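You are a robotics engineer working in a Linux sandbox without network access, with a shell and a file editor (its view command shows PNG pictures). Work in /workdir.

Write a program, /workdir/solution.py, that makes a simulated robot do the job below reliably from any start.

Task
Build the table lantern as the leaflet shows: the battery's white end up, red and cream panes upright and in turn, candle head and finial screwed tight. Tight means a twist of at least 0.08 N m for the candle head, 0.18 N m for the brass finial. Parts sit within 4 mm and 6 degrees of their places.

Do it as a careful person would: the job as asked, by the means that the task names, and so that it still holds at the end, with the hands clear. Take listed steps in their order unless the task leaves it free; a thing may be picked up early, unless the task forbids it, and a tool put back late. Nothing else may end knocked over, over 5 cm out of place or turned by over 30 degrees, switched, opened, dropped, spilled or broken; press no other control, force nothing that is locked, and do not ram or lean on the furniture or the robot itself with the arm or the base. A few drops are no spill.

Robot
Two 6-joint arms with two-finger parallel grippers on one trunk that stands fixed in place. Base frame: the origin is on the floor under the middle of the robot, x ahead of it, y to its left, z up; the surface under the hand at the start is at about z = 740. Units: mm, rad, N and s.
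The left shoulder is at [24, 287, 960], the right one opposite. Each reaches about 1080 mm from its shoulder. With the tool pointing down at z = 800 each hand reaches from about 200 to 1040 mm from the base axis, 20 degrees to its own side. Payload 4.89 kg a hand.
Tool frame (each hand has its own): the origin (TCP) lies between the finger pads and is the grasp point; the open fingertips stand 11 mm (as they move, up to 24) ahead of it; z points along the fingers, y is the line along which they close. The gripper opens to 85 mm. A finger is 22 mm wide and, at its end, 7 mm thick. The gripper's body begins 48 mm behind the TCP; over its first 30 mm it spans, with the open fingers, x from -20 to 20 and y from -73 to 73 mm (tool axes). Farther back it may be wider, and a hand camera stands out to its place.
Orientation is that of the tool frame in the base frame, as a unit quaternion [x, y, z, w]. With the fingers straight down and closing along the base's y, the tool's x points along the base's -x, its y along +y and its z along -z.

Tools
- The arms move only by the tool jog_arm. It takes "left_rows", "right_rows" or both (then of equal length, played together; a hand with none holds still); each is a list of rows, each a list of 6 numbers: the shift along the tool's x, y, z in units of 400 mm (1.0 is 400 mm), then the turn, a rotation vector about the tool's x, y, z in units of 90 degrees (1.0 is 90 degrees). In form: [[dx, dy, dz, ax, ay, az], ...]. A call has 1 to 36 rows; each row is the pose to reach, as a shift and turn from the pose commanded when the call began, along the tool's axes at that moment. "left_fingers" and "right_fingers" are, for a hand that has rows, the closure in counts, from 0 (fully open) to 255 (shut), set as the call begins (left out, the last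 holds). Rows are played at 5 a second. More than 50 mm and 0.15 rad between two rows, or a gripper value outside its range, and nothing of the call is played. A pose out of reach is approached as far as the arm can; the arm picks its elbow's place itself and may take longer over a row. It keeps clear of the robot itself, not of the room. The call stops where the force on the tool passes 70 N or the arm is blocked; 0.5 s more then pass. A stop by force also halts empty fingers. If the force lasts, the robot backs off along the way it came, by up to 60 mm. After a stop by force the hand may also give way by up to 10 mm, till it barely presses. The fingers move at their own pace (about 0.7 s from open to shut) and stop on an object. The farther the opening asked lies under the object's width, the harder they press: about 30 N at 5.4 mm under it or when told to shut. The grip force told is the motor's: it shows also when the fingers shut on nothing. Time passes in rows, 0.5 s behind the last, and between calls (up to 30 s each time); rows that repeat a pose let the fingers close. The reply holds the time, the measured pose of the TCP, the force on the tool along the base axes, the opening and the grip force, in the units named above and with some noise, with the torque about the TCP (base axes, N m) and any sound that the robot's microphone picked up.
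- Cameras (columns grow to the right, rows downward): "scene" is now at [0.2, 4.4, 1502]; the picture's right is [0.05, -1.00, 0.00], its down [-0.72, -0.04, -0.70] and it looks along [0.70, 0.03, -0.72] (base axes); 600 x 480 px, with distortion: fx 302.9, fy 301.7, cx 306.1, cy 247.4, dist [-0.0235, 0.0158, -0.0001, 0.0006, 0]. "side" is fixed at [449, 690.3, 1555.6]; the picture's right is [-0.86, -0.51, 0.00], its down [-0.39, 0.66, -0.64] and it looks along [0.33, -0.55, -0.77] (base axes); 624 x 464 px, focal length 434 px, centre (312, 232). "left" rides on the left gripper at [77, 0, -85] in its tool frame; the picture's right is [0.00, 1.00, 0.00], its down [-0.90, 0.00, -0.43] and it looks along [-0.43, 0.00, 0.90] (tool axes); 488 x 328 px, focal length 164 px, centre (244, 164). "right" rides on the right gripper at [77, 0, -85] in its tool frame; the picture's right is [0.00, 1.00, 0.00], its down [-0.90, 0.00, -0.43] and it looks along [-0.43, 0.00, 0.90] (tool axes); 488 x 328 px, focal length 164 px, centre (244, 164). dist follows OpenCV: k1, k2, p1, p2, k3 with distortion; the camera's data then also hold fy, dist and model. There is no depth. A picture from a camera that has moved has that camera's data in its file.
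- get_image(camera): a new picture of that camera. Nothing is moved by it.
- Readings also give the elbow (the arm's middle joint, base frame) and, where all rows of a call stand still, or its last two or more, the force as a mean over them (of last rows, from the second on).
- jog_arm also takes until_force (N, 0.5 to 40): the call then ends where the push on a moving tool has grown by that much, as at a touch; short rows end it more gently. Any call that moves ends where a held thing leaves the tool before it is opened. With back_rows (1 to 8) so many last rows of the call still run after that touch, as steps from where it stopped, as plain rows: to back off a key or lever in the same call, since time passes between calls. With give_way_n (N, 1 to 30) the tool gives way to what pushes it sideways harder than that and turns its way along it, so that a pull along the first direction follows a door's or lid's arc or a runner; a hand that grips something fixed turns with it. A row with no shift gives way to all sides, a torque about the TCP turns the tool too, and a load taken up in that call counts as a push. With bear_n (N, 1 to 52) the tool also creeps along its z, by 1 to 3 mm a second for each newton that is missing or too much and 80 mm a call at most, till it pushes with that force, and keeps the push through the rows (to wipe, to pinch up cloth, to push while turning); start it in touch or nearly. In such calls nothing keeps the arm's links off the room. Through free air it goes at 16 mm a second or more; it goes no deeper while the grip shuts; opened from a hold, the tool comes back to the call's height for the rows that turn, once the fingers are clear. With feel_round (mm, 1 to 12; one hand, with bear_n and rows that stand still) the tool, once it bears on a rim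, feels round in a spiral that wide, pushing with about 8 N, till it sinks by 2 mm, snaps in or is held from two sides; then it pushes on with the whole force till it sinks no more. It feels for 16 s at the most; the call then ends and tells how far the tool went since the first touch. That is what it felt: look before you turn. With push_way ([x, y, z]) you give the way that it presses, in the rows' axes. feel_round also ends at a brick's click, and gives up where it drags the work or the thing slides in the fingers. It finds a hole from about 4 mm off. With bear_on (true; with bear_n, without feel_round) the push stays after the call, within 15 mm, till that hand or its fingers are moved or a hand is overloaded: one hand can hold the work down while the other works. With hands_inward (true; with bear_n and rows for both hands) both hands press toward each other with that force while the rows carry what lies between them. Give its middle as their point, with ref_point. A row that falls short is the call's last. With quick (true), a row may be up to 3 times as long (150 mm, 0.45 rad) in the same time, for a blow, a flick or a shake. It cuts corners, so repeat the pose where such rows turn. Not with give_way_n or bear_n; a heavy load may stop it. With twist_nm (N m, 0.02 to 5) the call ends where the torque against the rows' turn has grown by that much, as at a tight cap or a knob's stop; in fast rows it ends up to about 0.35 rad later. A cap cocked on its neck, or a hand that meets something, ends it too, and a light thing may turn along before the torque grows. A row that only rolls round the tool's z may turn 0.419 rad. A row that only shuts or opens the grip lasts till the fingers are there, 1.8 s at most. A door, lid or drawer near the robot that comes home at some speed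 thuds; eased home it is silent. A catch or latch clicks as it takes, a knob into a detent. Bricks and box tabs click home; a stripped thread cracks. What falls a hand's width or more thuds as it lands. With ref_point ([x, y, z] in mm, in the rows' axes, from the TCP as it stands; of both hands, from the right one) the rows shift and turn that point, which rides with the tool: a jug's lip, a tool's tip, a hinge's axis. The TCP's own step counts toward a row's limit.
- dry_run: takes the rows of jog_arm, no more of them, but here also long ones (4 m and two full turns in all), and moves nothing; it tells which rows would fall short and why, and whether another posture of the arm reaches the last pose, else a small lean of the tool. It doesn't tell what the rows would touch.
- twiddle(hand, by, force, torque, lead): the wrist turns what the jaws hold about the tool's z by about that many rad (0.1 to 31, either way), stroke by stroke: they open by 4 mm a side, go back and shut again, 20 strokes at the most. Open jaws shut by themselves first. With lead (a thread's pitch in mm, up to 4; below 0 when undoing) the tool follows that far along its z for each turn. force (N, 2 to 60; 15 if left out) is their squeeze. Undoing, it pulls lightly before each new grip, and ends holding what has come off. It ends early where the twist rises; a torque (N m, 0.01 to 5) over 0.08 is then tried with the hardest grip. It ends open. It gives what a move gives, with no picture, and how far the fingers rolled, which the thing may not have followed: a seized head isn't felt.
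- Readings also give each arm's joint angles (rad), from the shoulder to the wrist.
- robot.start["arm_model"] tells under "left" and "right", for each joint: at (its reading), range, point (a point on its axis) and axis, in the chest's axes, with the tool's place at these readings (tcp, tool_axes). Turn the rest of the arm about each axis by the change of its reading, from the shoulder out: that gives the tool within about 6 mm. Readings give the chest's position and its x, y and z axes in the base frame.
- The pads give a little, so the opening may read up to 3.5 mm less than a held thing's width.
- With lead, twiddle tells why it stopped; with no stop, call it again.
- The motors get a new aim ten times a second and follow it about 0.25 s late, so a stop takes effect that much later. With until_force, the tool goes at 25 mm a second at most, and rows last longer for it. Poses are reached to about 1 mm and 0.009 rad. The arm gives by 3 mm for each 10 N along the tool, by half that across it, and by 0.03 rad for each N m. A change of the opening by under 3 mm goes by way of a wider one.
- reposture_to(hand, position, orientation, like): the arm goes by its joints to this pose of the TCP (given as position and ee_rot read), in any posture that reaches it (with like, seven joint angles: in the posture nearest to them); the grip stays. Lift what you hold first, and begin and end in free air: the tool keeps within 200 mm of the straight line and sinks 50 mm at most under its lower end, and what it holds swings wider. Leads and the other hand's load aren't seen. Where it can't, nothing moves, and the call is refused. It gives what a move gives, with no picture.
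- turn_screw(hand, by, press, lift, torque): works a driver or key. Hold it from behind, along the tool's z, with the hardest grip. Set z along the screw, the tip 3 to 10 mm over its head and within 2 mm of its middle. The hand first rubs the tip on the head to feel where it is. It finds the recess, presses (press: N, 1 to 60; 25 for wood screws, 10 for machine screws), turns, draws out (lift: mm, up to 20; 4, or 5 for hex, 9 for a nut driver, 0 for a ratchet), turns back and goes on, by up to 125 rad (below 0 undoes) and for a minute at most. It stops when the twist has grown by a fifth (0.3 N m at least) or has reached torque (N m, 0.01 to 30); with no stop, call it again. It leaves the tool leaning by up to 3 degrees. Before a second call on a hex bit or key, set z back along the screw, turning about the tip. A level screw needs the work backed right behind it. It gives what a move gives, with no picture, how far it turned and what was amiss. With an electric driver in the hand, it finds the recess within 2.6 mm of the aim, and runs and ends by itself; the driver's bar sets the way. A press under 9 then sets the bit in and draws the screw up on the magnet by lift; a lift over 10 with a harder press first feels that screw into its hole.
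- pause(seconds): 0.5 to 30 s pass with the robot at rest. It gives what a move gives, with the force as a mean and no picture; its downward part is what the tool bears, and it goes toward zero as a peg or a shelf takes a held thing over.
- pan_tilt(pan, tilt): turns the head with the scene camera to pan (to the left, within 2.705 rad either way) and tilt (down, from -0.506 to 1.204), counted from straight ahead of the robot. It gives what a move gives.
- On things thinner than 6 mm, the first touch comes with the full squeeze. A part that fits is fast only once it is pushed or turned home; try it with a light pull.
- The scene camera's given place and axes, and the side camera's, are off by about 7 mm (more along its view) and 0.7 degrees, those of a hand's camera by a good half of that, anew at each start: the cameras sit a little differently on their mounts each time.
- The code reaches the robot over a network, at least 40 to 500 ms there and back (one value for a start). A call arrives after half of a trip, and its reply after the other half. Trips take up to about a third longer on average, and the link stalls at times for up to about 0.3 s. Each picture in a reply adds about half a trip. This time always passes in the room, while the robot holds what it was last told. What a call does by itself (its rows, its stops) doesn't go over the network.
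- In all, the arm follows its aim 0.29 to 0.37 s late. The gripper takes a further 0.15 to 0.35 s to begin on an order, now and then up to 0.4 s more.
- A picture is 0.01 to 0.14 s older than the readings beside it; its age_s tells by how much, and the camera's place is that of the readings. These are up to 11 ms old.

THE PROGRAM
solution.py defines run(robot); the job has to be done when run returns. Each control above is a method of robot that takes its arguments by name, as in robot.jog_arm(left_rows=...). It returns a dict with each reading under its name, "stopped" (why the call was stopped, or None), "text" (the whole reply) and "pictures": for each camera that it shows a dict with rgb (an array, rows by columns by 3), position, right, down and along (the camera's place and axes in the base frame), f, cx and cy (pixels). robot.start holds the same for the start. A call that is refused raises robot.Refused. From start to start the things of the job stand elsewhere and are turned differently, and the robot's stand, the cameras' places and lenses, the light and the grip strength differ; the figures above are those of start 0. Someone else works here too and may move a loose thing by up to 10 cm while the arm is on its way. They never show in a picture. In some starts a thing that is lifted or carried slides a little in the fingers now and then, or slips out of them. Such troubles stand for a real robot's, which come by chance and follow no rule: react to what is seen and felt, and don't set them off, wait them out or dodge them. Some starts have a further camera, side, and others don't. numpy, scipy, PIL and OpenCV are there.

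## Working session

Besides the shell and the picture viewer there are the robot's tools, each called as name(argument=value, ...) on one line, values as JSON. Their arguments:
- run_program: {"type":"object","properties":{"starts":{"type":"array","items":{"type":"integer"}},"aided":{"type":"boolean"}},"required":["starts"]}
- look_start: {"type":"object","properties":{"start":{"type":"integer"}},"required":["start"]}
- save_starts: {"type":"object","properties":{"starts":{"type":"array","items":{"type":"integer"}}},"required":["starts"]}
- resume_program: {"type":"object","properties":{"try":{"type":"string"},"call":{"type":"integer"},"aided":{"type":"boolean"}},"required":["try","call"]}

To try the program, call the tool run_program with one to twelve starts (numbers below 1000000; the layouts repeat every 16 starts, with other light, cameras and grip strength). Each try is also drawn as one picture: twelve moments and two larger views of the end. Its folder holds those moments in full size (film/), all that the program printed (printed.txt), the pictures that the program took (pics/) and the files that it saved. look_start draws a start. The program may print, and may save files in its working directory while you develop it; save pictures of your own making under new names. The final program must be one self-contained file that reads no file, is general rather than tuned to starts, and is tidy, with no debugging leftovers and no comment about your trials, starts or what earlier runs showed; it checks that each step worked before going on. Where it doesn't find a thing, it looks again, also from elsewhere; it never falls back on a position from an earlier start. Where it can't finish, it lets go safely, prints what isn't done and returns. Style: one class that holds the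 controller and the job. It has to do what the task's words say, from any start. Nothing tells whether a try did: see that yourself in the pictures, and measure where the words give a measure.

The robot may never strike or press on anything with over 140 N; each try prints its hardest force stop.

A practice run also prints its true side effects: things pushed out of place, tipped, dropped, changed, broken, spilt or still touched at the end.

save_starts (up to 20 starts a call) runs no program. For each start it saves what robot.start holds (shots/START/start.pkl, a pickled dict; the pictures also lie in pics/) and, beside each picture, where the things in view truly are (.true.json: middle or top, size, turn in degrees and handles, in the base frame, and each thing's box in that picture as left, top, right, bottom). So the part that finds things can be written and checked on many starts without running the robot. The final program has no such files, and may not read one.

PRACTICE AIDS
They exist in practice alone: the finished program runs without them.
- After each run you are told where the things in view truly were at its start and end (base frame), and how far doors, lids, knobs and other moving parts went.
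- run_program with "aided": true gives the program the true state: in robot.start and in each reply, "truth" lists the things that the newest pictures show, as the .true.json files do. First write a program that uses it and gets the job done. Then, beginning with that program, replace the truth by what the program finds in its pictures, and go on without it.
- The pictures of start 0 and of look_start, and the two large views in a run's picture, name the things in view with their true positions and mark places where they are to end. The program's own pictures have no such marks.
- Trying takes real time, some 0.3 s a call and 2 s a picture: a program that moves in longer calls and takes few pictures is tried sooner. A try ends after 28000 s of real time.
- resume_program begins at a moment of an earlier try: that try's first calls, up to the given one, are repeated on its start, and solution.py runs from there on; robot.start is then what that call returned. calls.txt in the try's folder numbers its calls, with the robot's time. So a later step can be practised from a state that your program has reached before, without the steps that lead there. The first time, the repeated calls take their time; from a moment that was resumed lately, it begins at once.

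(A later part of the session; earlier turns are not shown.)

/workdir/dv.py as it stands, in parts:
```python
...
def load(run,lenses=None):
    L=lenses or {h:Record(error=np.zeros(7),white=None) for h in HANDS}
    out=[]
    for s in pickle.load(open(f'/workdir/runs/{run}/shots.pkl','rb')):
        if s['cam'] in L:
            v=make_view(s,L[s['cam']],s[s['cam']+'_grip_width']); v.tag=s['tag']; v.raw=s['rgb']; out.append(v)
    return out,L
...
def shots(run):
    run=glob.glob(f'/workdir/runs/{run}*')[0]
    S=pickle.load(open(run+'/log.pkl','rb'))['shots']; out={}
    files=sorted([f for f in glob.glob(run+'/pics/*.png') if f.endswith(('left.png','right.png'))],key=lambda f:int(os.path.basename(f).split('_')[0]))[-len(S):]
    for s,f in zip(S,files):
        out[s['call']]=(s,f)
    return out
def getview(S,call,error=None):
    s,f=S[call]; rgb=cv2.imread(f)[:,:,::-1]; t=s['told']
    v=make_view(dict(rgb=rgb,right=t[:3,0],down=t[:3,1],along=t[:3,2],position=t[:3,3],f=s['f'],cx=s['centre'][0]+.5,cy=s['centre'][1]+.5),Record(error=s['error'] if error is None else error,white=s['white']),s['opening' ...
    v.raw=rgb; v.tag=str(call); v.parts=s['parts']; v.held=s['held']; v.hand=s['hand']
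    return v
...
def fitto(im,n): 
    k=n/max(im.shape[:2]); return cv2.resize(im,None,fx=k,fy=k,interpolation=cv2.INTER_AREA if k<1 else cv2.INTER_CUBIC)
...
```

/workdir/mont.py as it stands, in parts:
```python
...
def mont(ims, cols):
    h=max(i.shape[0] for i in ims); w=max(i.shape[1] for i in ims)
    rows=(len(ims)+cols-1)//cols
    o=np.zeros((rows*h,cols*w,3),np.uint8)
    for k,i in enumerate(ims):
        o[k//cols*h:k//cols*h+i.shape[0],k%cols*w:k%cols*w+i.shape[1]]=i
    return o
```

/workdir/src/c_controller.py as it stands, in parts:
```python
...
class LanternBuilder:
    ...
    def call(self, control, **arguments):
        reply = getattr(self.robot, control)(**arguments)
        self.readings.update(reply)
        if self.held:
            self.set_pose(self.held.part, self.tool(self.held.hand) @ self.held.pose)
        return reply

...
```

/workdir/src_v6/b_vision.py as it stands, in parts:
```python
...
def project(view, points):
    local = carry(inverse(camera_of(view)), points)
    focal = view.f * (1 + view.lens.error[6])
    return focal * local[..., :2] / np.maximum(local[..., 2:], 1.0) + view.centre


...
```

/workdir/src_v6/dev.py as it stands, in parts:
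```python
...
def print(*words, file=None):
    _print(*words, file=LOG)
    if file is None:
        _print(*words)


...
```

run_program(starts=[63,64,65,66,67,68,69,70,71,72,73,74])

```text
start 63: the program ran to its end; ended at 1830 s after 668 calls; force stops 0; side effects: none; picture: runs/030_start63/film.png
truly, at the start (base frame, mm): lantern base middle [771.0, 184.0, 772.0], turned -177.0 degrees; lantern post middle [815.0, 508.0, 817.0], turned -175.0 degrees; red lantern pane middle [794.0, 58.0, 808.0], turned 4.0 degrees; lantern post middle [821.0, 439.0, 817.0], turned -175.0 degrees; cream lantern pane middle [801.0, -47.0, 808.0], turned 4.0 degrees; lantern post middle [826.0, 369.0, 817.0], turned -175.0 degrees; red lantern pane middle [796.0, 23.0, 808.0], turned 4.0 degrees; lantern post middle [869.0, 513.0, 817.0], turned -175.0 degrees; cream lantern pane middle [804.0, -82.0, 808.0], turned 4.0 degrees; lantern post middle [875.0, 443.0, 817.0], turned -175.0 degrees; red lantern pane middle [799.0, -12.0, 808.0], turned 4.0 degrees; lantern post middle [880.0, 373.0, 817.0], turned -175.0 degrees; cream lantern pane middle [806.0, -117.0, 808.0], turned 4.0 degrees; blue battery middle [634.0, 534.0, 764.0], turned -97.0 degrees; frosted chimney middle [618.0, 68.0, 790.0], turned -68.0 degrees; lantern crown middle [665.0, 382.0, 779.0], turned -174.0 degrees
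truly, at the end (base frame, mm): lantern base middle [648.0, 95.0, 772.0], turned 157.0 degrees; lantern post middle [640.0, 164.0, 821.0], turned 97.0 degrees; red lantern pane middle [710.0, 102.0, 828.0], turned -83.0 degrees; lantern post middle [704.0, 137.0, 821.0], turned 36.0 degrees; cream lantern pane middle [673.0, 152.0, 828.0], turned -24.0 degrees; lantern post middle [713.0, 68.0, 821.0], turned -24.0 degrees; red lantern pane middle [611.0, 145.0, 828.0], turned 37.0 degrees; lantern post middle [657.0, 25.0, 821.0], turned -82.0 degrees; cream lantern pane middle [586.0, 87.0, 828.0], turned 97.0 degrees; lantern post middle [592.0, 52.0, 821.0], turned -144.0 degrees; red lantern pane middle [624.0, 37.0, 828.0], turned -24.0 degrees; lantern post middle [584.0, 122.0, 821.0], turned 156.0 degrees; cream lantern pane middle [685.0, 44.0, 828.0], turned 37.0 degrees; blue battery middle [648.0, 95.0, 797.0], turned -150.0 degrees; frosted chimney middle [648.0, 95.0, 816.0], turned -61.0 degrees; lantern crown middle [648.0, 94.0, 921.0], turned 156.0 degrees
the finial has moved; looking again
The lantern is built.
DONE 668 cpu 268

start 64: the program ran to its end; ended at 1620 s after 598 calls; force stops 0; side effects: none; picture: runs/030_start64/film.png
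truly, at the start (base frame, mm): lantern base middle [824.0, 188.0, 772.0], turned 15.0 degrees; lantern post middle [831.0, 492.0, 817.0], turned 179.0 degrees; red lantern pane middle [857.0, 36.0, 808.0], turned -2.0 degrees; lantern post middle [829.0, 422.0, 817.0], turned 179.0 degrees; cream lantern pane middle [853.0, -69.0, 808.0], turned -2.0 degrees; lantern post middle [828.0, 352.0, 817.0], turned 179.0 degrees; red lantern pane middle [856.0, 1.0, 808.0], turned -2.0 degrees; lantern post middle [885.0, 490.0, 817.0], turned 179.0 degrees; cream lantern pane middle [852.0, -104.0, 808.0], turned -2.0 degrees; lantern post middle [883.0, 420.0, 817.0], turned 179.0 degrees; red lantern pane middle [855.0, -34.0, 808.0], turned -2.0 degrees; lantern post middle [882.0, 350.0, 817.0], turned 179.0 degrees; cream lantern pane middle [851.0, -139.0, 808.0], turned -2.0 degrees; blue battery middle [986.0, 447.0, 764.0], turned -65.0 degrees; frosted chimney middle [614.0, 111.0, 790.0], turned 4.0 degrees; lantern crown middle [652.0, 407.0, 779.0], turned -94.0 degrees
truly, at the end (base frame, mm): lantern base middle [665.0, -18.0, 772.0], turned -40.0 degrees; lantern post middle [677.0, 51.0, 821.0], turned 80.0 degrees; red lantern pane middle [726.0, -28.0, 828.0], turned -100.0 degrees; lantern post middle [731.0, 6.0, 821.0], turned 20.0 degrees; cream lantern pane middle [705.0, 30.0, 828.0], turned -40.0 degrees; lantern post middle [719.0, -62.0, 821.0], turned -40.0 degrees; red lantern pane middle [643.0, 40.0, 828.0], turned 21.0 degrees; lantern post middle [653.0, -87.0, 821.0], turned -100.0 degrees; cream lantern pane middle [604.0, -8.0, 829.0], turned 81.0 degrees; lantern post middle [599.0, -42.0, 821.0], turned -160.0 degrees; red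 lantern pane middle [625.0, -66.0, 828.0], turned -39.0 degrees; lantern post middle [611.0, 26.0, 821.0], turned 140.0 degrees; cream lantern pane middle [686.0, -77.0, 828.0], turned 21.0 degrees; blue battery middle [665.0, -19.0, 797.0], turned -47.0 degrees; frosted chimney middle [664.0, -18.0, 816.0], turned -5.0 degrees; lantern crown middle [665.0, -18.0, 921.0], turned -162.0 degrees
The lantern is built.
DONE 598 cpu 205

start 65: the program ran to its end; ended at 1616 s after 621 calls; force stops 0; side effects: none; picture: runs/030_start65/film.png
truly, at the start (base frame, mm): lantern base middle [664.0, 50.0, 772.0], turned 105.0 degrees; lantern post middle [796.0, 359.0, 817.0], turned 172.0 degrees; red lantern pane middle [800.0, -130.0, 808.0], turned 10.0 degrees; lantern post middle [786.0, 289.0, 817.0], turned 172.0 degrees; cream lantern pane middle [818.0, -233.0, 808.0], turned 10.0 degrees; lantern post middle [775.0, 220.0, 817.0], turned 172.0 degrees; red lantern pane middle [806.0, -164.0, 808.0], turned 10.0 degrees; lantern post middle [849.0, 351.0, 817.0], turned 172.0 degrees; cream lantern pane middle [824.0, -268.0, 808.0], turned 10.0 degrees; lantern post middle [839.0, 281.0, 817.0], turned 172.0 degrees; red lantern pane middle [812.0, -199.0, 808.0], turned 10.0 degrees; lantern post middle [829.0, 212.0, 817.0], turned 172.0 degrees; cream lantern pane middle [830.0, -302.0, 808.0], turned 10.0 degrees; blue battery middle [749.0, 432.0, 764.0], turned 3.0 degrees; frosted chimney middle [598.0, -125.0, 790.0], turned 60.0 degrees; lantern crown middle [603.0, 285.0, 779.0], turned -177.0 degrees
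truly, at the end (base frame, mm): lantern base middle [670.0, 50.0, 772.0], turned 86.0 degrees; lantern post middle [675.0, 120.0, 821.0], turned 86.0 degrees; red lantern pane middle [732.0, 45.0, 828.0], turned 86.0 degrees; lantern post middle [733.0, 80.0, 821.0], turned 26.0 degrees; cream lantern pane middle [705.0, 101.0, 828.0], turned -34.0 degrees; lantern post middle [728.0, 11.0, 821.0], turned -34.0 degrees; red lantern pane middle [643.0, 106.0, 829.0], turned 27.0 degrees; lantern post middle [665.0, -20.0, 821.0], turned -94.0 degrees; cream lantern pane middle [608.0, 54.0, 828.0], turned 87.0 degrees; lantern post middle [608.0, 19.0, 821.0], turned -154.0 degrees; red lantern pane middle [636.0, -2.0, 829.0], turned -34.0 degrees; lantern post middle [612.0, 89.0, 821.0], turned 146.0 degrees; cream lantern pane middle [698.0, -6.0, 828.0], turned 26.0 degrees; blue battery middle [670.0, 49.0, 797.0], turned -4.0 degrees; frosted chimney middle [671.0, 50.0, 816.0], turned 71.0 degrees; lantern crown middle [670.0, 50.0, 921.0], turned 144.0 degrees
the candle head has moved; looking again
The lantern is built.
DONE 621 cpu 241

start 66: the program ran to its end; ended at 1644 s after 636 calls; force stops 0; side effects: none; picture: runs/030_start66/film.png
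truly, at the start (base frame, mm): lantern base middle [836.0, 143.0, 772.0], turned -92.0 degrees; lantern post middle [870.0, 508.0, 817.0], turned 179.0 degrees; red lantern pane middle [924.0, -12.0, 808.0], turned -3.0 degrees; lantern post middle [869.0, 438.0, 817.0], turned 179.0 degrees; cream lantern pane middle [918.0, -116.0, 808.0], turned -3.0 degrees; lantern post middle [868.0, 368.0, 817.0], turned 179.0 degrees; red lantern pane middle [922.0, -46.0, 808.0], turned -3.0 degrees; lantern post middle [924.0, 507.0, 817.0], turned 179.0 degrees; cream lantern pane middle [917.0, -151.0, 808.0], turned -3.0 degrees; lantern post middle [923.0, 437.0, 817.0], turned 179.0 degrees; red lantern pane middle [920.0, -81.0, 808.0], turned -3.0 degrees; lantern post middle [922.0, 367.0, 817.0], turned 179.0 degrees; cream lantern pane middle [915.0, -186.0, 808.0], turned -3.0 degrees; blue battery middle [596.0, 182.0, 764.0], turned 72.0 degrees; frosted chimney middle [699.0, 229.0, 790.0], turned -69.0 degrees; lantern crown middle [706.0, 383.0, 779.0], turned -99.0 degrees
truly, at the end (base frame, mm): lantern base middle [695.0, 51.0, 772.0], turned -86.0 degrees; lantern post middle [691.0, 120.0, 821.0], turned 94.0 degrees; red lantern pane middle [757.0, 55.0, 828.0], turned -86.0 degrees; lantern post middle [754.0, 89.0, 821.0], turned 33.0 degrees; cream lantern pane middle [723.0, 106.0, 828.0], turned -26.0 degrees; lantern post middle [758.0, 20.0, 821.0], turned -25.0 degrees; red lantern pane middle [661.0, 103.0, 829.0], turned 33.0 degrees; lantern post middle [700.0, -19.0, 821.0], turned -86.0 degrees; cream lantern pane middle [633.0, 47.0, 828.0], turned 94.0 degrees; lantern post middle [636.0, 12.0, 821.0], turned -147.0 degrees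; red lantern pane middle [667.0, -5.0, 828.0], turned -27.0 degrees; lantern post middle [632.0, 82.0, 821.0], turned 153.0 degrees; cream lantern pane middle [729.0, -2.0, 828.0], turned 34.0 degrees; blue battery middle [696.0, 50.0, 797.0], turned 59.0 degrees; frosted chimney middle [695.0, 52.0, 816.0], turned -81.0 degrees; lantern crown middle [696.0, 50.0, 921.0], turned -148.0 degrees
The lantern is built.
DONE 636 cpu 224

start 67: the program ran to its end; ended at 1594 s after 647 calls; force stops 0; side effects: none; picture: runs/030_start67/film.png
truly, at the start (base frame, mm): lantern base middle [776.0, 104.0, 772.0], turned 90.0 degrees; lantern post middle [791.0, 394.0, 817.0], turned 178.0 degrees; red lantern pane middle [774.0, -61.0, 808.0], turned 1.0 degrees; lantern post middle [788.0, 324.0, 817.0], turned 178.0 degrees; cream lantern pane middle [776.0, -166.0, 808.0], turned 1.0 degrees; lantern post middle [785.0, 254.0, 817.0], turned 178.0 degrees; red lantern pane middle [774.0, -96.0, 808.0], turned 1.0 degrees; lantern post middle [845.0, 392.0, 817.0], turned 178.0 degrees; cream lantern pane middle [776.0, -201.0, 808.0], turned 1.0 degrees; lantern post middle [842.0, 322.0, 817.0], turned 178.0 degrees; red lantern pane middle [775.0, -131.0, 808.0], turned 1.0 degrees; lantern post middle [839.0, 252.0, 817.0], turned 178.0 degrees; cream lantern pane middle [777.0, -236.0, 808.0], turned 1.0 degrees; blue battery middle [845.0, 522.0, 764.0], turned 139.0 degrees; frosted chimney middle [607.0, 1.0, 790.0], turned 162.0 degrees; lantern crown middle [644.0, 329.0, 779.0], turned -98.0 degrees
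truly, at the end (base frame, mm): lantern base middle [681.0, 45.0, 772.0], turned 94.0 degrees; lantern post middle [677.0, 115.0, 821.0], turned 93.0 degrees; red lantern pane middle [743.0, 49.0, 828.0], turned -86.0 degrees; lantern post middle [739.0, 84.0, 821.0], turned 34.0 degrees; cream lantern pane middle [709.0, 101.0, 828.0], turned -27.0 degrees; lantern post middle [744.0, 14.0, 821.0], turned -26.0 degrees; red lantern pane middle [646.0, 97.0, 828.0], turned 33.0 degrees; lantern post middle [686.0, -25.0, 821.0], turned -87.0 degrees; cream lantern pane middle [619.0, 41.0, 828.0], turned 93.0 degrees; lantern post middle [623.0, 6.0, 821.0], turned -146.0 degrees; red lantern pane middle [654.0, -11.0, 828.0], turned -27.0 degrees; lantern post middle [618.0, 76.0, 821.0], turned 153.0 degrees; cream lantern pane middle [716.0, -7.0, 828.0], turned 33.0 degrees; blue battery middle [681.0, 46.0, 797.0], turned 98.0 degrees; frosted chimney middle [682.0, 45.0, 816.0], turned 165.0 degrees; lantern crown middle [681.0, 45.0, 921.0], turned -145.0 degrees
the crown has moved; looking again
The lantern is built.
DONE 647 cpu 253

start 68: the program ran to its end; ended at 1597 s after 649 calls; force stops 0; side effects: none; picture: runs/030_start68/film.png
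truly, at the start (base frame, mm): lantern base middle [807.0, 262.0, 772.0], turned -90.0 degrees; lantern post middle [798.0, 574.0, 817.0], turned -175.0 degrees; red lantern pane middle [869.0, 67.0, 808.0], turned -5.0 degrees; lantern post middle [805.0, 505.0, 817.0], turned -175.0 degrees; cream lantern pane middle [859.0, -37.0, 808.0], turned -5.0 degrees; lantern post middle [811.0, 435.0, 817.0], turned -175.0 degrees; red lantern pane middle [866.0, 32.0, 808.0], turned -5.0 degrees; lantern post middle [852.0, 579.0, 817.0], turned -175.0 degrees; cream lantern pane middle [856.0, -72.0, 808.0], turned -5.0 degrees; lantern post middle [858.0, 510.0, 817.0], turned -175.0 degrees; red lantern pane middle [862.0, -2.0, 808.0], turned -5.0 degrees; lantern post middle [865.0, 440.0, 817.0], turned -175.0 degrees; cream lantern pane middle [852.0, -107.0, 808.0], turned -5.0 degrees; blue battery middle [913.0, 692.0, 764.0], turned 148.0 degrees; frosted chimney middle [591.0, 203.0, 790.0], turned 166.0 degrees; lantern crown middle [651.0, 502.0, 779.0], turned -96.0 degrees
truly, at the end (base frame, mm): lantern base middle [654.0, 74.0, 772.0], turned -90.0 degrees; lantern post middle [654.0, 145.0, 821.0], turned 90.0 degrees; red lantern pane middle [716.0, 73.0, 829.0], turned -91.0 degrees; lantern post middle [715.0, 109.0, 821.0], turned 30.0 degrees; cream lantern pane middle [686.0, 128.0, 828.0], turned -30.0 degrees; lantern post middle [714.0, 39.0, 821.0], turned -29.0 degrees; red lantern pane middle [623.0, 128.0, 828.0], turned 30.0 degrees; lantern post middle [654.0, 4.0, 821.0], turned -90.0 degrees; cream lantern pane middle [592.0, 73.0, 828.0], turned 89.0 degrees; lantern post middle [593.0, 39.0, 821.0], turned -150.0 degrees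; red lantern pane middle [623.0, 19.0, 829.0], turned -30.0 degrees; lantern post middle [593.0, 109.0, 821.0], turned 149.0 degrees; cream lantern pane middle [684.0, 20.0, 829.0], turned 30.0 degrees; blue battery middle [654.0, 74.0, 797.0], turned 104.0 degrees; frosted chimney middle [653.0, 73.0, 816.0], turned 151.0 degrees; lantern crown middle [654.0, 74.0, 921.0], turned -151.0 degrees
The lantern is built.
DONE 649 cpu 217

start 69: the program ran to its end; ended at 1515 s after 658 calls; force stops 0; side effects: none; picture: runs/030_start69/film.png
truly, at the start (base frame, mm): lantern base middle [782.0, 278.0, 772.0], turned -91.0 degrees; lantern post middle [847.0, 612.0, 817.0], turned -176.0 degrees; red lantern pane middle [855.0, 52.0, 808.0], turned 3.0 degrees; lantern post middle [852.0, 542.0, 817.0], turned -176.0 degrees; cream lantern pane middle [860.0, -53.0, 808.0], turned 3.0 degrees; lantern post middle [856.0, 473.0, 817.0], turned -176.0 degrees; red lantern pane middle [857.0, 17.0, 808.0], turned 3.0 degrees; lantern post middle [901.0, 616.0, 817.0], turned -176.0 degrees; cream lantern pane middle [862.0, -88.0, 808.0], turned 3.0 degrees; lantern post middle [906.0, 546.0, 817.0], turned -176.0 degrees; red lantern pane middle [859.0, -18.0, 808.0], turned 3.0 degrees; lantern post middle [910.0, 476.0, 817.0], turned -176.0 degrees; cream lantern pane middle [864.0, -123.0, 808.0], turned 3.0 degrees; blue battery middle [577.0, 452.0, 764.0], turned 58.0 degrees; frosted chimney middle [586.0, 341.0, 790.0], turned 43.0 degrees; lantern crown middle [701.0, 504.0, 779.0], turned -86.0 degrees
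truly, at the end (base frame, mm): lantern base middle [645.0, 115.0, 772.0], turned -80.0 degrees; lantern post middle [632.0, 184.0, 821.0], turned 100.0 degrees; red lantern pane middle [707.0, 127.0, 828.0], turned -79.0 degrees; lantern post middle [699.0, 161.0, 821.0], turned 40.0 degrees; cream lantern pane middle [666.0, 175.0, 828.0], turned -20.0 degrees; lantern post middle [711.0, 92.0, 821.0], turned -21.0 degrees; red lantern pane middle [604.0, 163.0, 828.0], turned 40.0 degrees; lantern post middle [658.0, 46.0, 821.0], turned -81.0 degrees; cream lantern pane middle [556.0, 415.0, 742.0], turned -121.0 degrees; lantern post middle [591.0, 70.0, 821.0], turned -140.0 degrees; red lantern pane middle [623.0, 56.0, 828.0], turned -19.0 degrees; lantern post middle [579.0, 139.0, 821.0], turned 162.0 degrees; cream lantern pane middle [865.0, -122.0, 808.0], turned 3.0 degrees; blue battery middle [646.0, 115.0, 797.0], turned 24.0 degrees; frosted chimney middle [644.0, 115.0, 816.0], turned 35.0 degrees; lantern crown middle [701.0, 504.0, 779.0], turned -86.0 degrees
the candle head has moved; looking again
the pane slipped out of the fingers; looking again
the left arm does not follow; looking again
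the left arm does not follow; looking again
the left arm does not follow; looking again
the left arm does not follow; looking again
the left arm does not follow; looking again
the left arm does not follow; looking again
Not finished: the pane could not be handled. Not set in: 2 x pane, 1 x crown, 1 x roof, 1 x finial.
DONE 658 cpu 255

start 70: the program ran to its end; ended at 2212 s after 847 calls; force stops 0; side effects: none; picture: runs/030_start70/film.png
truly, at the start (base frame, mm): lantern base middle [829.0, 259.0, 772.0], turned -102.0 degrees; lantern post middle [818.0, 562.0, 817.0], turned 175.0 degrees; red lantern pane middle [828.0, 103.0, 808.0], turned 21.0 degrees; lantern post middle [813.0, 493.0, 817.0], turned 175.0 degrees; cream lantern pane middle [866.0, 5.0, 808.0], turned 21.0 degrees; lantern post middle [807.0, 423.0, 817.0], turned 175.0 degrees; red lantern pane middle [841.0, 71.0, 808.0], turned 21.0 degrees; lantern post middle [872.0, 558.0, 817.0], turned 175.0 degrees; cream lantern pane middle [878.0, -27.0, 808.0], turned 21.0 degrees; lantern post middle [867.0, 488.0, 817.0], turned 175.0 degrees; red lantern pane middle [853.0, 38.0, 808.0], turned 21.0 degrees; lantern post middle [861.0, 419.0, 817.0], turned 175.0 degrees; cream lantern pane middle [891.0, -60.0, 808.0], turned 21.0 degrees; blue battery middle [865.0, 646.0, 764.0], turned 111.0 degrees; frosted chimney middle [653.0, 135.0, 790.0], turned -112.0 degrees; lantern crown middle [627.0, 489.0, 779.0], turned -89.0 degrees
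truly, at the end (base frame, mm): lantern base middle [673.0, -2.0, 772.0], turned -152.0 degrees; lantern post middle [676.0, 68.0, 821.0], turned 88.0 degrees; red lantern pane middle [735.0, -4.0, 828.0], turned -92.0 degrees; lantern post middle [735.0, 31.0, 821.0], turned 27.0 degrees; cream lantern pane middle [707.0, 51.0, 828.0], turned -32.0 degrees; lantern post middle [732.0, -39.0, 821.0], turned -33.0 degrees; red lantern pane middle [645.0, 54.0, 828.0], turned 29.0 degrees; lantern post middle [670.0, -72.0, 821.0], turned -93.0 degrees; cream lantern pane middle [612.0, 1.0, 829.0], turned 87.0 degrees; lantern post middle [611.0, -34.0, 821.0], turned -153.0 degrees; red lantern pane middle [639.0, -54.0, 828.0], turned -33.0 degrees; lantern post middle [614.0, 36.0, 821.0], turned 147.0 degrees; cream lantern pane middle [702.0, -57.0, 828.0], turned 27.0 degrees; frosted chimney middle [672.0, -1.0, 816.0], turned -118.0 degrees; lantern crown middle [674.0, -2.0, 921.0], turned -154.0 degrees; lantern roof middle [674.0, -2.0, 923.0], turned -34.0 degrees
the battery slipped out of the fingers; looking again
the post slid in the fingers and was set back; looking again
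the post slipped out of the fingers; looking again
the post slipped out of the fingers; looking again
The lantern is built.
DONE 847 cpu 403

start 71: the program ran to its end; ended at 2005 s after 810 calls; force stops 0; side effects: none; picture: runs/030_start71/film.png
truly, at the start (base frame, mm): lantern base middle [803.0, 101.0, 772.0], turned -90.0 degrees; lantern post middle [797.0, 391.0, 817.0], turned -171.0 degrees; red lantern pane middle [845.0, -106.0, 808.0], turned -2.0 degrees; lantern post middle [809.0, 322.0, 817.0], turned -171.0 degrees; cream lantern pane middle [841.0, -211.0, 808.0], turned -2.0 degrees; lantern post middle [820.0, 253.0, 817.0], turned -171.0 degrees; red lantern pane middle [844.0, -141.0, 808.0], turned -2.0 degrees; lantern post middle [851.0, 400.0, 817.0], turned -171.0 degrees; cream lantern pane middle [840.0, -246.0, 808.0], turned -2.0 degrees; lantern post middle [862.0, 331.0, 817.0], turned -171.0 degrees; red lantern pane middle [843.0, -176.0, 808.0], turned -2.0 degrees; lantern post middle [874.0, 262.0, 817.0], turned -171.0 degrees; cream lantern pane middle [839.0, -281.0, 808.0], turned -2.0 degrees; blue battery middle [762.0, 592.0, 764.0], turned -9.0 degrees; frosted chimney middle [642.0, 105.0, 790.0], turned -32.0 degrees; lantern crown middle [633.0, 340.0, 779.0], turned -90.0 degrees
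truly, at the end (base frame, mm): lantern base middle [686.0, 29.0, 772.0], turned -94.0 degrees; lantern post middle [692.0, 98.0, 821.0], turned 85.0 degrees; red lantern pane middle [749.0, 23.0, 828.0], turned 86.0 degrees; lantern post middle [749.0, 59.0, 821.0], turned 27.0 degrees; cream lantern pane middle [722.0, 79.0, 829.0], turned -34.0 degrees; lantern post middle [744.0, -11.0, 821.0], turned -34.0 degrees; red lantern pane middle [660.0, 85.0, 828.0], turned 25.0 degrees; lantern post middle [681.0, -42.0, 821.0], turned -95.0 degrees; cream lantern pane middle [625.0, 33.0, 828.0], turned 87.0 degrees; lantern post middle [624.0, -2.0, 821.0], turned -154.0 degrees; red lantern pane middle [651.0, -23.0, 828.0], turned -35.0 degrees; lantern post middle [629.0, 69.0, 821.0], turned 146.0 degrees; cream lantern pane middle [714.0, -28.0, 828.0], turned 26.0 degrees; frosted chimney middle [687.0, 29.0, 816.0], turned -36.0 degrees; lantern crown middle [687.0, 28.0, 921.0], turned -156.0 degrees; lantern roof middle [687.0, 27.0, 923.0], turned -156.0 degrees
the chimney has moved; looking again
the battery slipped out of the fingers; looking again
the crown slipped out of the fingers; looking again
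The lantern is built.
DONE 810 cpu 313

start 72: the program ran to its end; ended at 1666 s after 631 calls; force stops 0; side effects: none; picture: runs/030_start72/film.png
truly, at the start (base frame, mm): lantern base middle [754.0, 200.0, 772.0], turned -91.0 degrees; lantern post middle [827.0, 516.0, 817.0], turned -174.0 degrees; red lantern pane middle [788.0, 45.0, 808.0], turned 2.0 degrees; lantern post middle [834.0, 446.0, 817.0], turned -174.0 degrees; cream lantern pane middle [792.0, -60.0, 808.0], turned 2.0 degrees; lantern post middle [841.0, 377.0, 817.0], turned -174.0 degrees; red lantern pane middle [789.0, 10.0, 808.0], turned 2.0 degrees; lantern post middle [881.0, 521.0, 817.0], turned -174.0 degrees; cream lantern pane middle [793.0, -95.0, 808.0], turned 2.0 degrees; lantern post middle [888.0, 452.0, 817.0], turned -174.0 degrees; red lantern pane middle [790.0, -25.0, 808.0], turned 2.0 degrees; lantern post middle [895.0, 382.0, 817.0], turned -174.0 degrees; cream lantern pane middle [794.0, -130.0, 808.0], turned 2.0 degrees; blue battery middle [1021.0, 486.0, 764.0], turned 55.0 degrees; frosted chimney middle [637.0, 50.0, 790.0], turned -101.0 degrees; lantern crown middle [695.0, 436.0, 779.0], turned -89.0 degrees
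truly, at the end (base frame, mm): lantern base middle [643.0, 95.0, 772.0], turned -82.0 degrees; lantern post middle [632.0, 165.0, 821.0], turned 99.0 degrees; red lantern pane middle [705.0, 104.0, 828.0], turned -81.0 degrees; lantern post middle [698.0, 139.0, 821.0], turned 39.0 degrees; cream lantern pane middle [665.0, 154.0, 828.0], turned -20.0 degrees; lantern post middle [708.0, 70.0, 821.0], turned -22.0 degrees; red lantern pane middle [605.0, 144.0, 829.0], turned 38.0 degrees; lantern post middle [654.0, 26.0, 821.0], turned -81.0 degrees; cream lantern pane middle [581.0, 87.0, 828.0], turned 98.0 degrees; lantern post middle [588.0, 52.0, 821.0], turned -141.0 degrees; red lantern pane middle [620.0, 38.0, 828.0], turned -20.0 degrees; lantern post middle [578.0, 121.0, 821.0], turned 159.0 degrees; cream lantern pane middle [682.0, 47.0, 829.0], turned 39.0 degrees; blue battery middle [642.0, 96.0, 797.0], turned 78.0 degrees; frosted chimney middle [643.0, 96.0, 816.0], turned -93.0 degrees; lantern crown middle [643.0, 95.0, 921.0], turned -143.0 degrees
The lantern is built.
DONE 631 cpu 219

start 73: the program ran to its end; ended at 1594 s after 623 calls; force stops 0; side effects: none; picture: runs/030_start73/film.png
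truly, at the start (base frame, mm): lantern base middle [810.0, 191.0, 772.0], turned -62.0 degrees; lantern post middle [846.0, 522.0, 817.0], turned 173.0 degrees; red lantern pane middle [868.0, 6.0, 808.0], turned 2.0 degrees; lantern post middle [838.0, 452.0, 817.0], turned 173.0 degrees; cream lantern pane middle [871.0, -99.0, 808.0], turned 2.0 degrees; lantern post middle [830.0, 383.0, 817.0], turned 173.0 degrees; red lantern pane middle [869.0, -29.0, 808.0], turned 2.0 degrees; lantern post middle [900.0, 515.0, 817.0], turned 173.0 degrees; cream lantern pane middle [872.0, -134.0, 808.0], turned 2.0 degrees; lantern post middle [892.0, 446.0, 817.0], turned 173.0 degrees; red lantern pane middle [870.0, -64.0, 808.0], turned 2.0 degrees; lantern post middle [884.0, 376.0, 817.0], turned 173.0 degrees; cream lantern pane middle [873.0, -169.0, 808.0], turned 2.0 degrees; blue battery middle [758.0, 464.0, 764.0], turned 142.0 degrees; frosted chimney middle [596.0, 217.0, 790.0], turned 108.0 degrees; lantern crown middle [639.0, 454.0, 779.0], turned 84.0 degrees
truly, at the end (base frame, mm): lantern base middle [653.0, -33.0, 772.0], turned -89.0 degrees; lantern post middle [651.0, 37.0, 821.0], turned 91.0 degrees; red lantern pane middle [714.0, -31.0, 828.0], turned -88.0 degrees; lantern post middle [712.0, 4.0, 821.0], turned 31.0 degrees; cream lantern pane middle [682.0, 22.0, 828.0], turned -29.0 degrees; lantern post middle [714.0, -67.0, 821.0], turned -29.0 degrees; red lantern pane middle [620.0, 20.0, 828.0], turned 32.0 degrees; lantern post middle [654.0, -103.0, 821.0], turned -89.0 degrees; cream lantern pane middle [590.0, -34.0, 828.0], turned 92.0 degrees; lantern post middle [593.0, -70.0, 821.0], turned -149.0 degrees; red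 lantern pane middle [622.0, -88.0, 829.0], turned -29.0 degrees; lantern post middle [591.0, 1.0, 821.0], turned 152.0 degrees; cream lantern pane middle [685.0, -87.0, 828.0], turned 32.0 degrees; blue battery middle [652.0, -33.0, 797.0], turned 99.0 degrees; frosted chimney middle [653.0, -32.0, 816.0], turned 76.0 degrees; lantern crown middle [652.0, -33.0, 921.0], turned 30.0 degrees
The lantern is built.
DONE 623 cpu 248

start 74: the program ran to its end; ended at 1798 s after 590 calls; force stops 0; side effects: none; picture: runs/030_start74/film.png
truly, at the start (base frame, mm): lantern base middle [766.0, 60.0, 772.0], turned 172.0 degrees; lantern post middle [744.0, 357.0, 817.0], turned -171.0 degrees; red lantern pane middle [802.0, -96.0, 808.0], turned 2.0 degrees; lantern post middle [755.0, 288.0, 817.0], turned -171.0 degrees; cream lantern pane middle [805.0, -201.0, 808.0], turned 2.0 degrees; lantern post middle [765.0, 219.0, 817.0], turned -171.0 degrees; red lantern pane middle [803.0, -131.0, 808.0], turned 2.0 degrees; lantern post middle [797.0, 365.0, 817.0], turned -171.0 degrees; cream lantern pane middle [806.0, -236.0, 808.0], turned 2.0 degrees; lantern post middle [808.0, 296.0, 817.0], turned -171.0 degrees; red lantern pane middle [804.0, -166.0, 808.0], turned 2.0 degrees; lantern post middle [819.0, 227.0, 817.0], turned -171.0 degrees; cream lantern pane middle [807.0, -271.0, 808.0], turned 2.0 degrees; blue battery middle [780.0, 495.0, 764.0], turned 7.0 degrees; frosted chimney middle [557.0, -65.0, 790.0], turned -109.0 degrees; lantern crown middle [593.0, 301.0, 779.0], turned -11.0 degrees
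truly, at the end (base frame, mm): lantern base middle [690.0, 26.0, 772.0], turned 145.0 degrees; lantern post middle [697.0, 96.0, 821.0], turned 84.0 degrees; red lantern pane middle [752.0, 20.0, 829.0], turned 84.0 degrees; lantern post middle [754.0, 55.0, 821.0], turned 25.0 degrees; cream lantern pane middle [727.0, 76.0, 828.0], turned -35.0 degrees; lantern post middle [747.0, -14.0, 821.0], turned -35.0 degrees; red lantern pane middle [665.0, 83.0, 829.0], turned 25.0 degrees; lantern post middle [684.0, -43.0, 821.0], turned -95.0 degrees; cream lantern pane middle [628.0, 32.0, 828.0], turned 85.0 degrees; lantern post middle [627.0, -3.0, 821.0], turned -155.0 degrees; red lantern pane middle [654.0, -25.0, 828.0], turned -34.0 degrees; lantern post middle [633.0, 67.0, 821.0], turned 144.0 degrees; cream lantern pane middle [716.0, -30.0, 828.0], turned 25.0 degrees; blue battery middle [690.0, 26.0, 797.0], turned -43.0 degrees; frosted chimney middle [691.0, 27.0, 816.0], turned -99.0 degrees; lantern crown middle [690.0, 26.0, 921.0], turned -37.0 degrees
the post slid in the fingers and was set back; looking again
The lantern is built.
DONE 590 cpu 256
```

```bash
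cd /workdir; for s in 70 71; do echo == $s; awk '/battery slipped/{on=1} on{print} /MARK battery/{exit}' runs/030_start$s/log.txt | grep -v "candidate" | cut -c1-170; done; ls runs/030_start70
```

```text
== 70
the battery slipped out of the fingers; looking again
[142] MARK mishap 142 t 354.0
[151]   loose battery (867.3,643.9,740.0 y-0.0 l0.0) s0.91 n89 0.31 False 0.96
[151]   loose battery (867.3,643.8,788.0 y-180.0 l180.0) s0.82 n88 -0.01 False 0.67
[151]   loose battery (675.2,-3.0,772.5 y-26.4 l0.0) s0.00 n0 0.06 True 0.14
[151]   loose battery (867.6,644.1,740.5 y-0.0 l0.7) s0.91 n90 0.3 True 1.06
[151] FOUND battery (867.6,644.1,740.5 y-0.0 l0.7) [867.35 643.9  764.51] 1.06 False
[151] plan battery 1 24 ('left', '(-0.8,3.1,54.1 y-75.0 l165.0)', '(866.2,646.8,794.6 y-75.0 l165.2)', 44)
[154]   track battery (867.3,643.9,740.5 y-0.0 l0.7) s0.94 n41 [-0.33 -0.21]
[156]   track battery (867.3,643.4,740.5 y-0.0 l0.7) s0.97 n53 [ 0.03 -0.48]
[166]   gripped 13.6 20.1 [0.3, 0.4, 0.0]
[168]   in hand -1.5 1.0 [0.97 0.99] pinch [-0.4   0.16 -1.41] foot [-0.41  0.17 -1.41] [-0.02 -0.01 -0.  ]
[170]   SHORT (672.1,-1.6,912.4 y-26.7 l164.9) (669.1,0.5,917.3 y-27.0 l164.9) [0.414, 0.562, 0.0, 1.529, 2.353, 1.548, -0.054]
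[172]   track base (675.2,-3.0,740.0 y-26.2 l0.0) s0.94 n170 [-0.02  0.03]
[172]   in hand 0.75 0.97 [0.93] pinch [-0.37  0.21 -1.07] foot [-0.38  0.23 -1.06] [-0.03 -0.02 -0.  ]
[176]     < jog_arm stopped in row 9 (left hand): touch
[177]   track base (675.2,-3.3,740.0 y-26.2 l0.0) s0.87 n138 [-0.01 -0.33]
[177]   in hand 0.0 0.93 [0.91] pinch [-0.37  0.18 -1.17] foot [-0.38  0.2  -1.17] [-0.03 -0.02 -0.  ]
[177] DOWN battery 0 True [-0.02 -0.2  34.44] [0.66 0.54 5.37]
[180]   track base (675.1,-3.3,740.0 y-26.2 l0.0) s0.91 n202 [-0.11  0.05]
[180] SEATED battery (674.8,-3.3,773.1 y48.8 l0.0) s0.96 n33 [-0.24  0.02  0.6 ]
[180] MARK battery t 433.6
== 71
the battery slipped out of the fingers; looking again
[180] MARK mishap 180 t 441.8
[190]   loose battery (789.3,612.8,740.0 y0.1 l0.0) s0.51 n102 0.99 False 0.85
[190]   loose battery (768.3,595.4,746.9 y-140.2 l90.0) s0.93 n103 1.16 False 1.2
[190]   loose battery (789.2,612.7,740.0 y-98.7 l0.0) s0.52 n102 1.0 False 0.86
[190]   loose battery (788.3,612.7,788.0 y-179.9 l180.0) s0.53 n100 0.12 False 0.52
[190]   loose battery (805.7,626.4,746.9 y39.7 l90.0) s0.75 n105 0.35 False 0.87
[190]   loose battery (788.5,612.7,788.0 y81.2 l180.0) s0.51 n100 0.15 False 0.53
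[190]   loose battery (689.1,29.3,772.5 y-24.7 l0.0) s0.00 n0 0.06 True 0.14
[190]   loose battery (762.1,590.4,739.7 y0.2 l7.5) s0.39 n100 0.11 True 0.5
[190] FOUND battery (768.3,595.4,746.9 y-140.2 l90.0) [786.76 610.73 746.87] 1.2 False
[190] plan battery 1 108 False
[190] plan battery 107 108 ('left', '(3.9,19.4,41.3 y78.7 l120.0)', '(621.8,536.1,766.7 y-40.2 l150.0)', 21)
[190] plan battery 1 1 ('left', '(3.8,19.1,31.8 y-101.3 l75.0)', '(792.7,615.7,766.4 y39.8 l165.0)', 13)
[192]   track battery (768.2,595.7,746.9 y-140.2 l90.0) s0.95 n45 [-0.12  0.28]
[194]   track battery (768.1,596.3,746.9 y-140.3 l90.0) s0.96 n54 [-0.1   0.68]
[199]   gripped 14.0 35.3 [1.1, -0.7, -0.3]
[206]     < jog_arm stopped in row 10 (left hand): touch
[206]   put down True (653.7,509.9,746.9 y-41.0 l89.9) [0.5, -0.2, 0.5]
[216]   loose battery (647.9,514.0,740.0 y-0.0 l0.0) s0.49 n114 0.95 False 0.84
[216]   loose battery (654.3,508.1,746.9 y-40.1 l90.0) s0.93 n115 0.99 False 1.21
[216]   loose battery (654.3,508.1,746.9 y-40.0 l90.0) s0.93 n115 0.98 False 1.21
[216]   loose battery (635.6,524.1,740.0 y72.1 l0.0) s0.53 n115 0.96 False 0.87
[216]   loose battery (648.6,514.0,788.0 y-179.8 l180.0) s0.52 n112 0.09 False 0.51
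[216]   loose battery (617.4,539.1,746.9 y140.0 l90.0) s0.83 n115 0.3 False 0.92
[216]   loose battery (641.6,519.4,788.0 y126.7 l180.0) s0.47 n111 0.2 False 0.54
[216]   loose battery (635.3,524.6,788.0 y-107.8 l180.0) s0.46 n114 0.13 False 0.48
[216]   loose battery (768.0,596.4,746.9 y-141.0 l89.7) s0.00 n126 0.0 True 0.1
[216] FOUND battery (654.3,508.1,746.9 y-40.1 l90.0) [635.92 523.5  746.87] 1.21 False
[216] plan battery 1 108 ('left', '(3.9,19.4,41.3 y78.7 l120.0)', '(622.7,534.6,766.7 y-40.1 l150.0)', 21)
[219]   track battery (653.8,508.4,746.9 y-41.1 l90.0) s0.92 n49 [-0.51  0.3 ]
[221]   track battery (654.8,507.6,746.9 y-40.7 l90.0) s0.90 n52 [ 1.02 -0.8 ]
[225]   gripped 14.0 35.9 [0.5, 0.4, 0.6]
[231]   in hand -0.75 0.91 [0.98 0.98] pinch [ 0.67  0.24 -0.5 ] foot [ 0.66  0.24 -0.5 ] [ 0.01 -0.   -0.  ]
[233]     < jog_arm stopped in row 8 (left hand): touch
[233]   put down True (595.3,469.6,739.3 y59.6 l0.2) [1.2, 1.1, 1.3]
[244]   loose battery (595.7,469.0,740.0 y-0.0 l0.0) s0.93 n117 0.33 False 1.03
[244]   loose battery (595.7,469.0,740.0 y-166.1 l0.0) s0.92 n112 0.36 False 1.03
[244]   loose battery (595.7,468.9,788.0 y-180.0 l180.0) s0.88 n114 -0.04 False 0.75
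[244]   loose battery (595.7,468.9,788.0 y13.8 l180.0) s0.89 n110 -0.04 False 0.75
[244]   loose battery (654.8,507.7,747.1 y-46.7 l89.2) s0.00 n117 0.01 True 0.11
[244] FOUND battery (595.7,469.0,740.0 y-166.1 l0.0) [595.69 469.02 764.  ] 1.03 False
[244] plan battery 1 24 ('left', '(0.0,-0.0,54.5 y180.0 l180.0)', '(595.7,469.0,794.5 y13.9 l180.0)', 26)
[247]   track battery (595.8,469.4,740.0 y-166.1 l0.0) s0.92 n38 [0.11 0.43]
[249]   track battery (596.1,469.9,740.0 y-166.1 l0.0) s0.86 n49 [0.35 0.45]
[254]   gripped 14.1 36.1 [-0.5, 0.5, 0.2]
[256]   in hand 0.0 0.86 [0.9  0.84] pinch [-0.07  0.05 -0.25] foot [-0.07  0.05 -0.25] [-0.01 -0.01  0.  ]
[259]   track base (689.5,29.3,740.0 y-24.8 l0.0) s0.90 n133 [0.31 0.01]
[259]   in hand 0.0 0.95 [0.95] pinch [-0.07  0.06 -0.3 ] foot [-0.08  0.06 -0.3 ] [-0.01 -0.01 -0.  ]
[263]     < jog_arm stopped in row 10 (left hand): touch
[264]   track base (689.5,29.2,740.0 y-24.8 l0.0) s0.86 n106 [ 0.02 -0.17]
[264]   in hand 0.0 0.97 [0.96] pinch [-0.01  0.07 -0.3 ] foot [-0.02  0.08 -0.3 ] [-0.01 -0.01 -0.  ]
[264] DOWN battery 0 True [ 0.2  -0.47 34.7 ] [ 0.74 -0.12  2.61]
[267]   track base (689.6,29.5,740.0 y-24.9 l0.0) s0.89 n167 [0.14 0.36]
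[267] SEATED battery (689.6,29.8,773.0 y155.1 l0.1) s0.91 n30 [-0.01  0.26  0.55]
[267] MARK battery t 693.1
calls.txt
film
film.png
log.pkl
log.txt
pics
printed.txt
solution.py
```

```bash
cd /workdir; export OMP_NUM_THREADS=1; python3 - <<'EOF'
import glob,pickle
for r in sorted(glob.glob('runs/025*')):
    S=pickle.load(open(r+'/log.pkl','rb'))['shots']
    print(r[-7:], ''.join('B' if any('battery' in x['name'] for x in s['truth']) else '.' for s in S[-40:]), len(S[-1]['truth']))
EOF
cat > t32.py <<'EOF'
# t32.py run:call[:kind] ... crops round the base
from dv import *
ims=[]
for a in sys.argv[1:]:
    r,c,*k=a.split(':'); S=shots(r); c=max(x for x in S if x<=int(c)); v=getview(S,c); name=k[0] if k else 'base'
    px=project(v,v.parts[name][1][:3,3]+(0,0,30)).astype(int); im=(np.asarray(v.raw)[:,:,::-1]*1.4).clip(0,255).astype(np.uint8)
    im=cv2.getRectSubPix(im,(170,170),(float(px[0]),float(px[1]))); im=fitto(im,370); cv2.putText(im,a,(3,14),0,.45,(0,255,255),1); ims.append(im)
cv2.imwrite('v/a.png',mont(ims,4))
EOF
grep -E "SEATED cand" runs/030_start7[01]/log.txt; python3 t32.py 030_start70:180 030_start70:205 030_start71:267 030_start71:295
```

```text
start27 BBBBBBBBBBBBBBBBBBBBBBBBBBBBBBBBBBBBBBBB 16
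start28 BBBBBBBBBBBBBBBBBBBBBBBBBBBBBBBBBBBBBBBB 16
start29 BBBBBBBBBBBBBBBBBBBBBBBBBBBBBBBBBBBBBBBB 16
start30 BBBBBBBBBBBBBBBBBBBBBBBBBBBBBBBBBBBBBBBB 16
start31 BBBBBBBBBBBBBBBBBBBBBBBBBBBBBBBBBBBBBBBB 16
start32 BBBBBBBBBBBBBBBBBBBBBBBBBBBBBBBBBBBBBBBB 16
start33 BBBBBBBBBBBBBBBBBBBBBBBBBBBBBBBBBBBBBBBB 16
start34 BBBBBBBBBBBBBBBBBBBBBBBBBBBBBBBBBBBBBBBB 16
start35 BBBBBBBBBBBBBBBBBBBBBBBBBBBBBBBBBBBBBBBB 16
start36 BBBBBBBBBBBBBBBBBBBBBBBBBBBBBBBBBBBBBBBB 16
start37 BBBBBBBBBBBBBBBBBBBBBBBBBBBBBBBBBBBBBBBB 16
start38 BBBBBBBBBBBBBBBBBBBBBBBBBBBBBBBBBBBBBBBB 16
runs/030_start70/log.txt:[208] SEATED candle head (673.2,-1.3,794.0 y-32.0 l0.1) s0.99 n35 [ 0.16 -0.26 -0.27]
runs/030_start71/log.txt:[298] SEATED candle head (686.6,27.8,794.1 y-19.5 l0.0) s0.90 n36 [ 0.06  0.07 -0.2 ]
```

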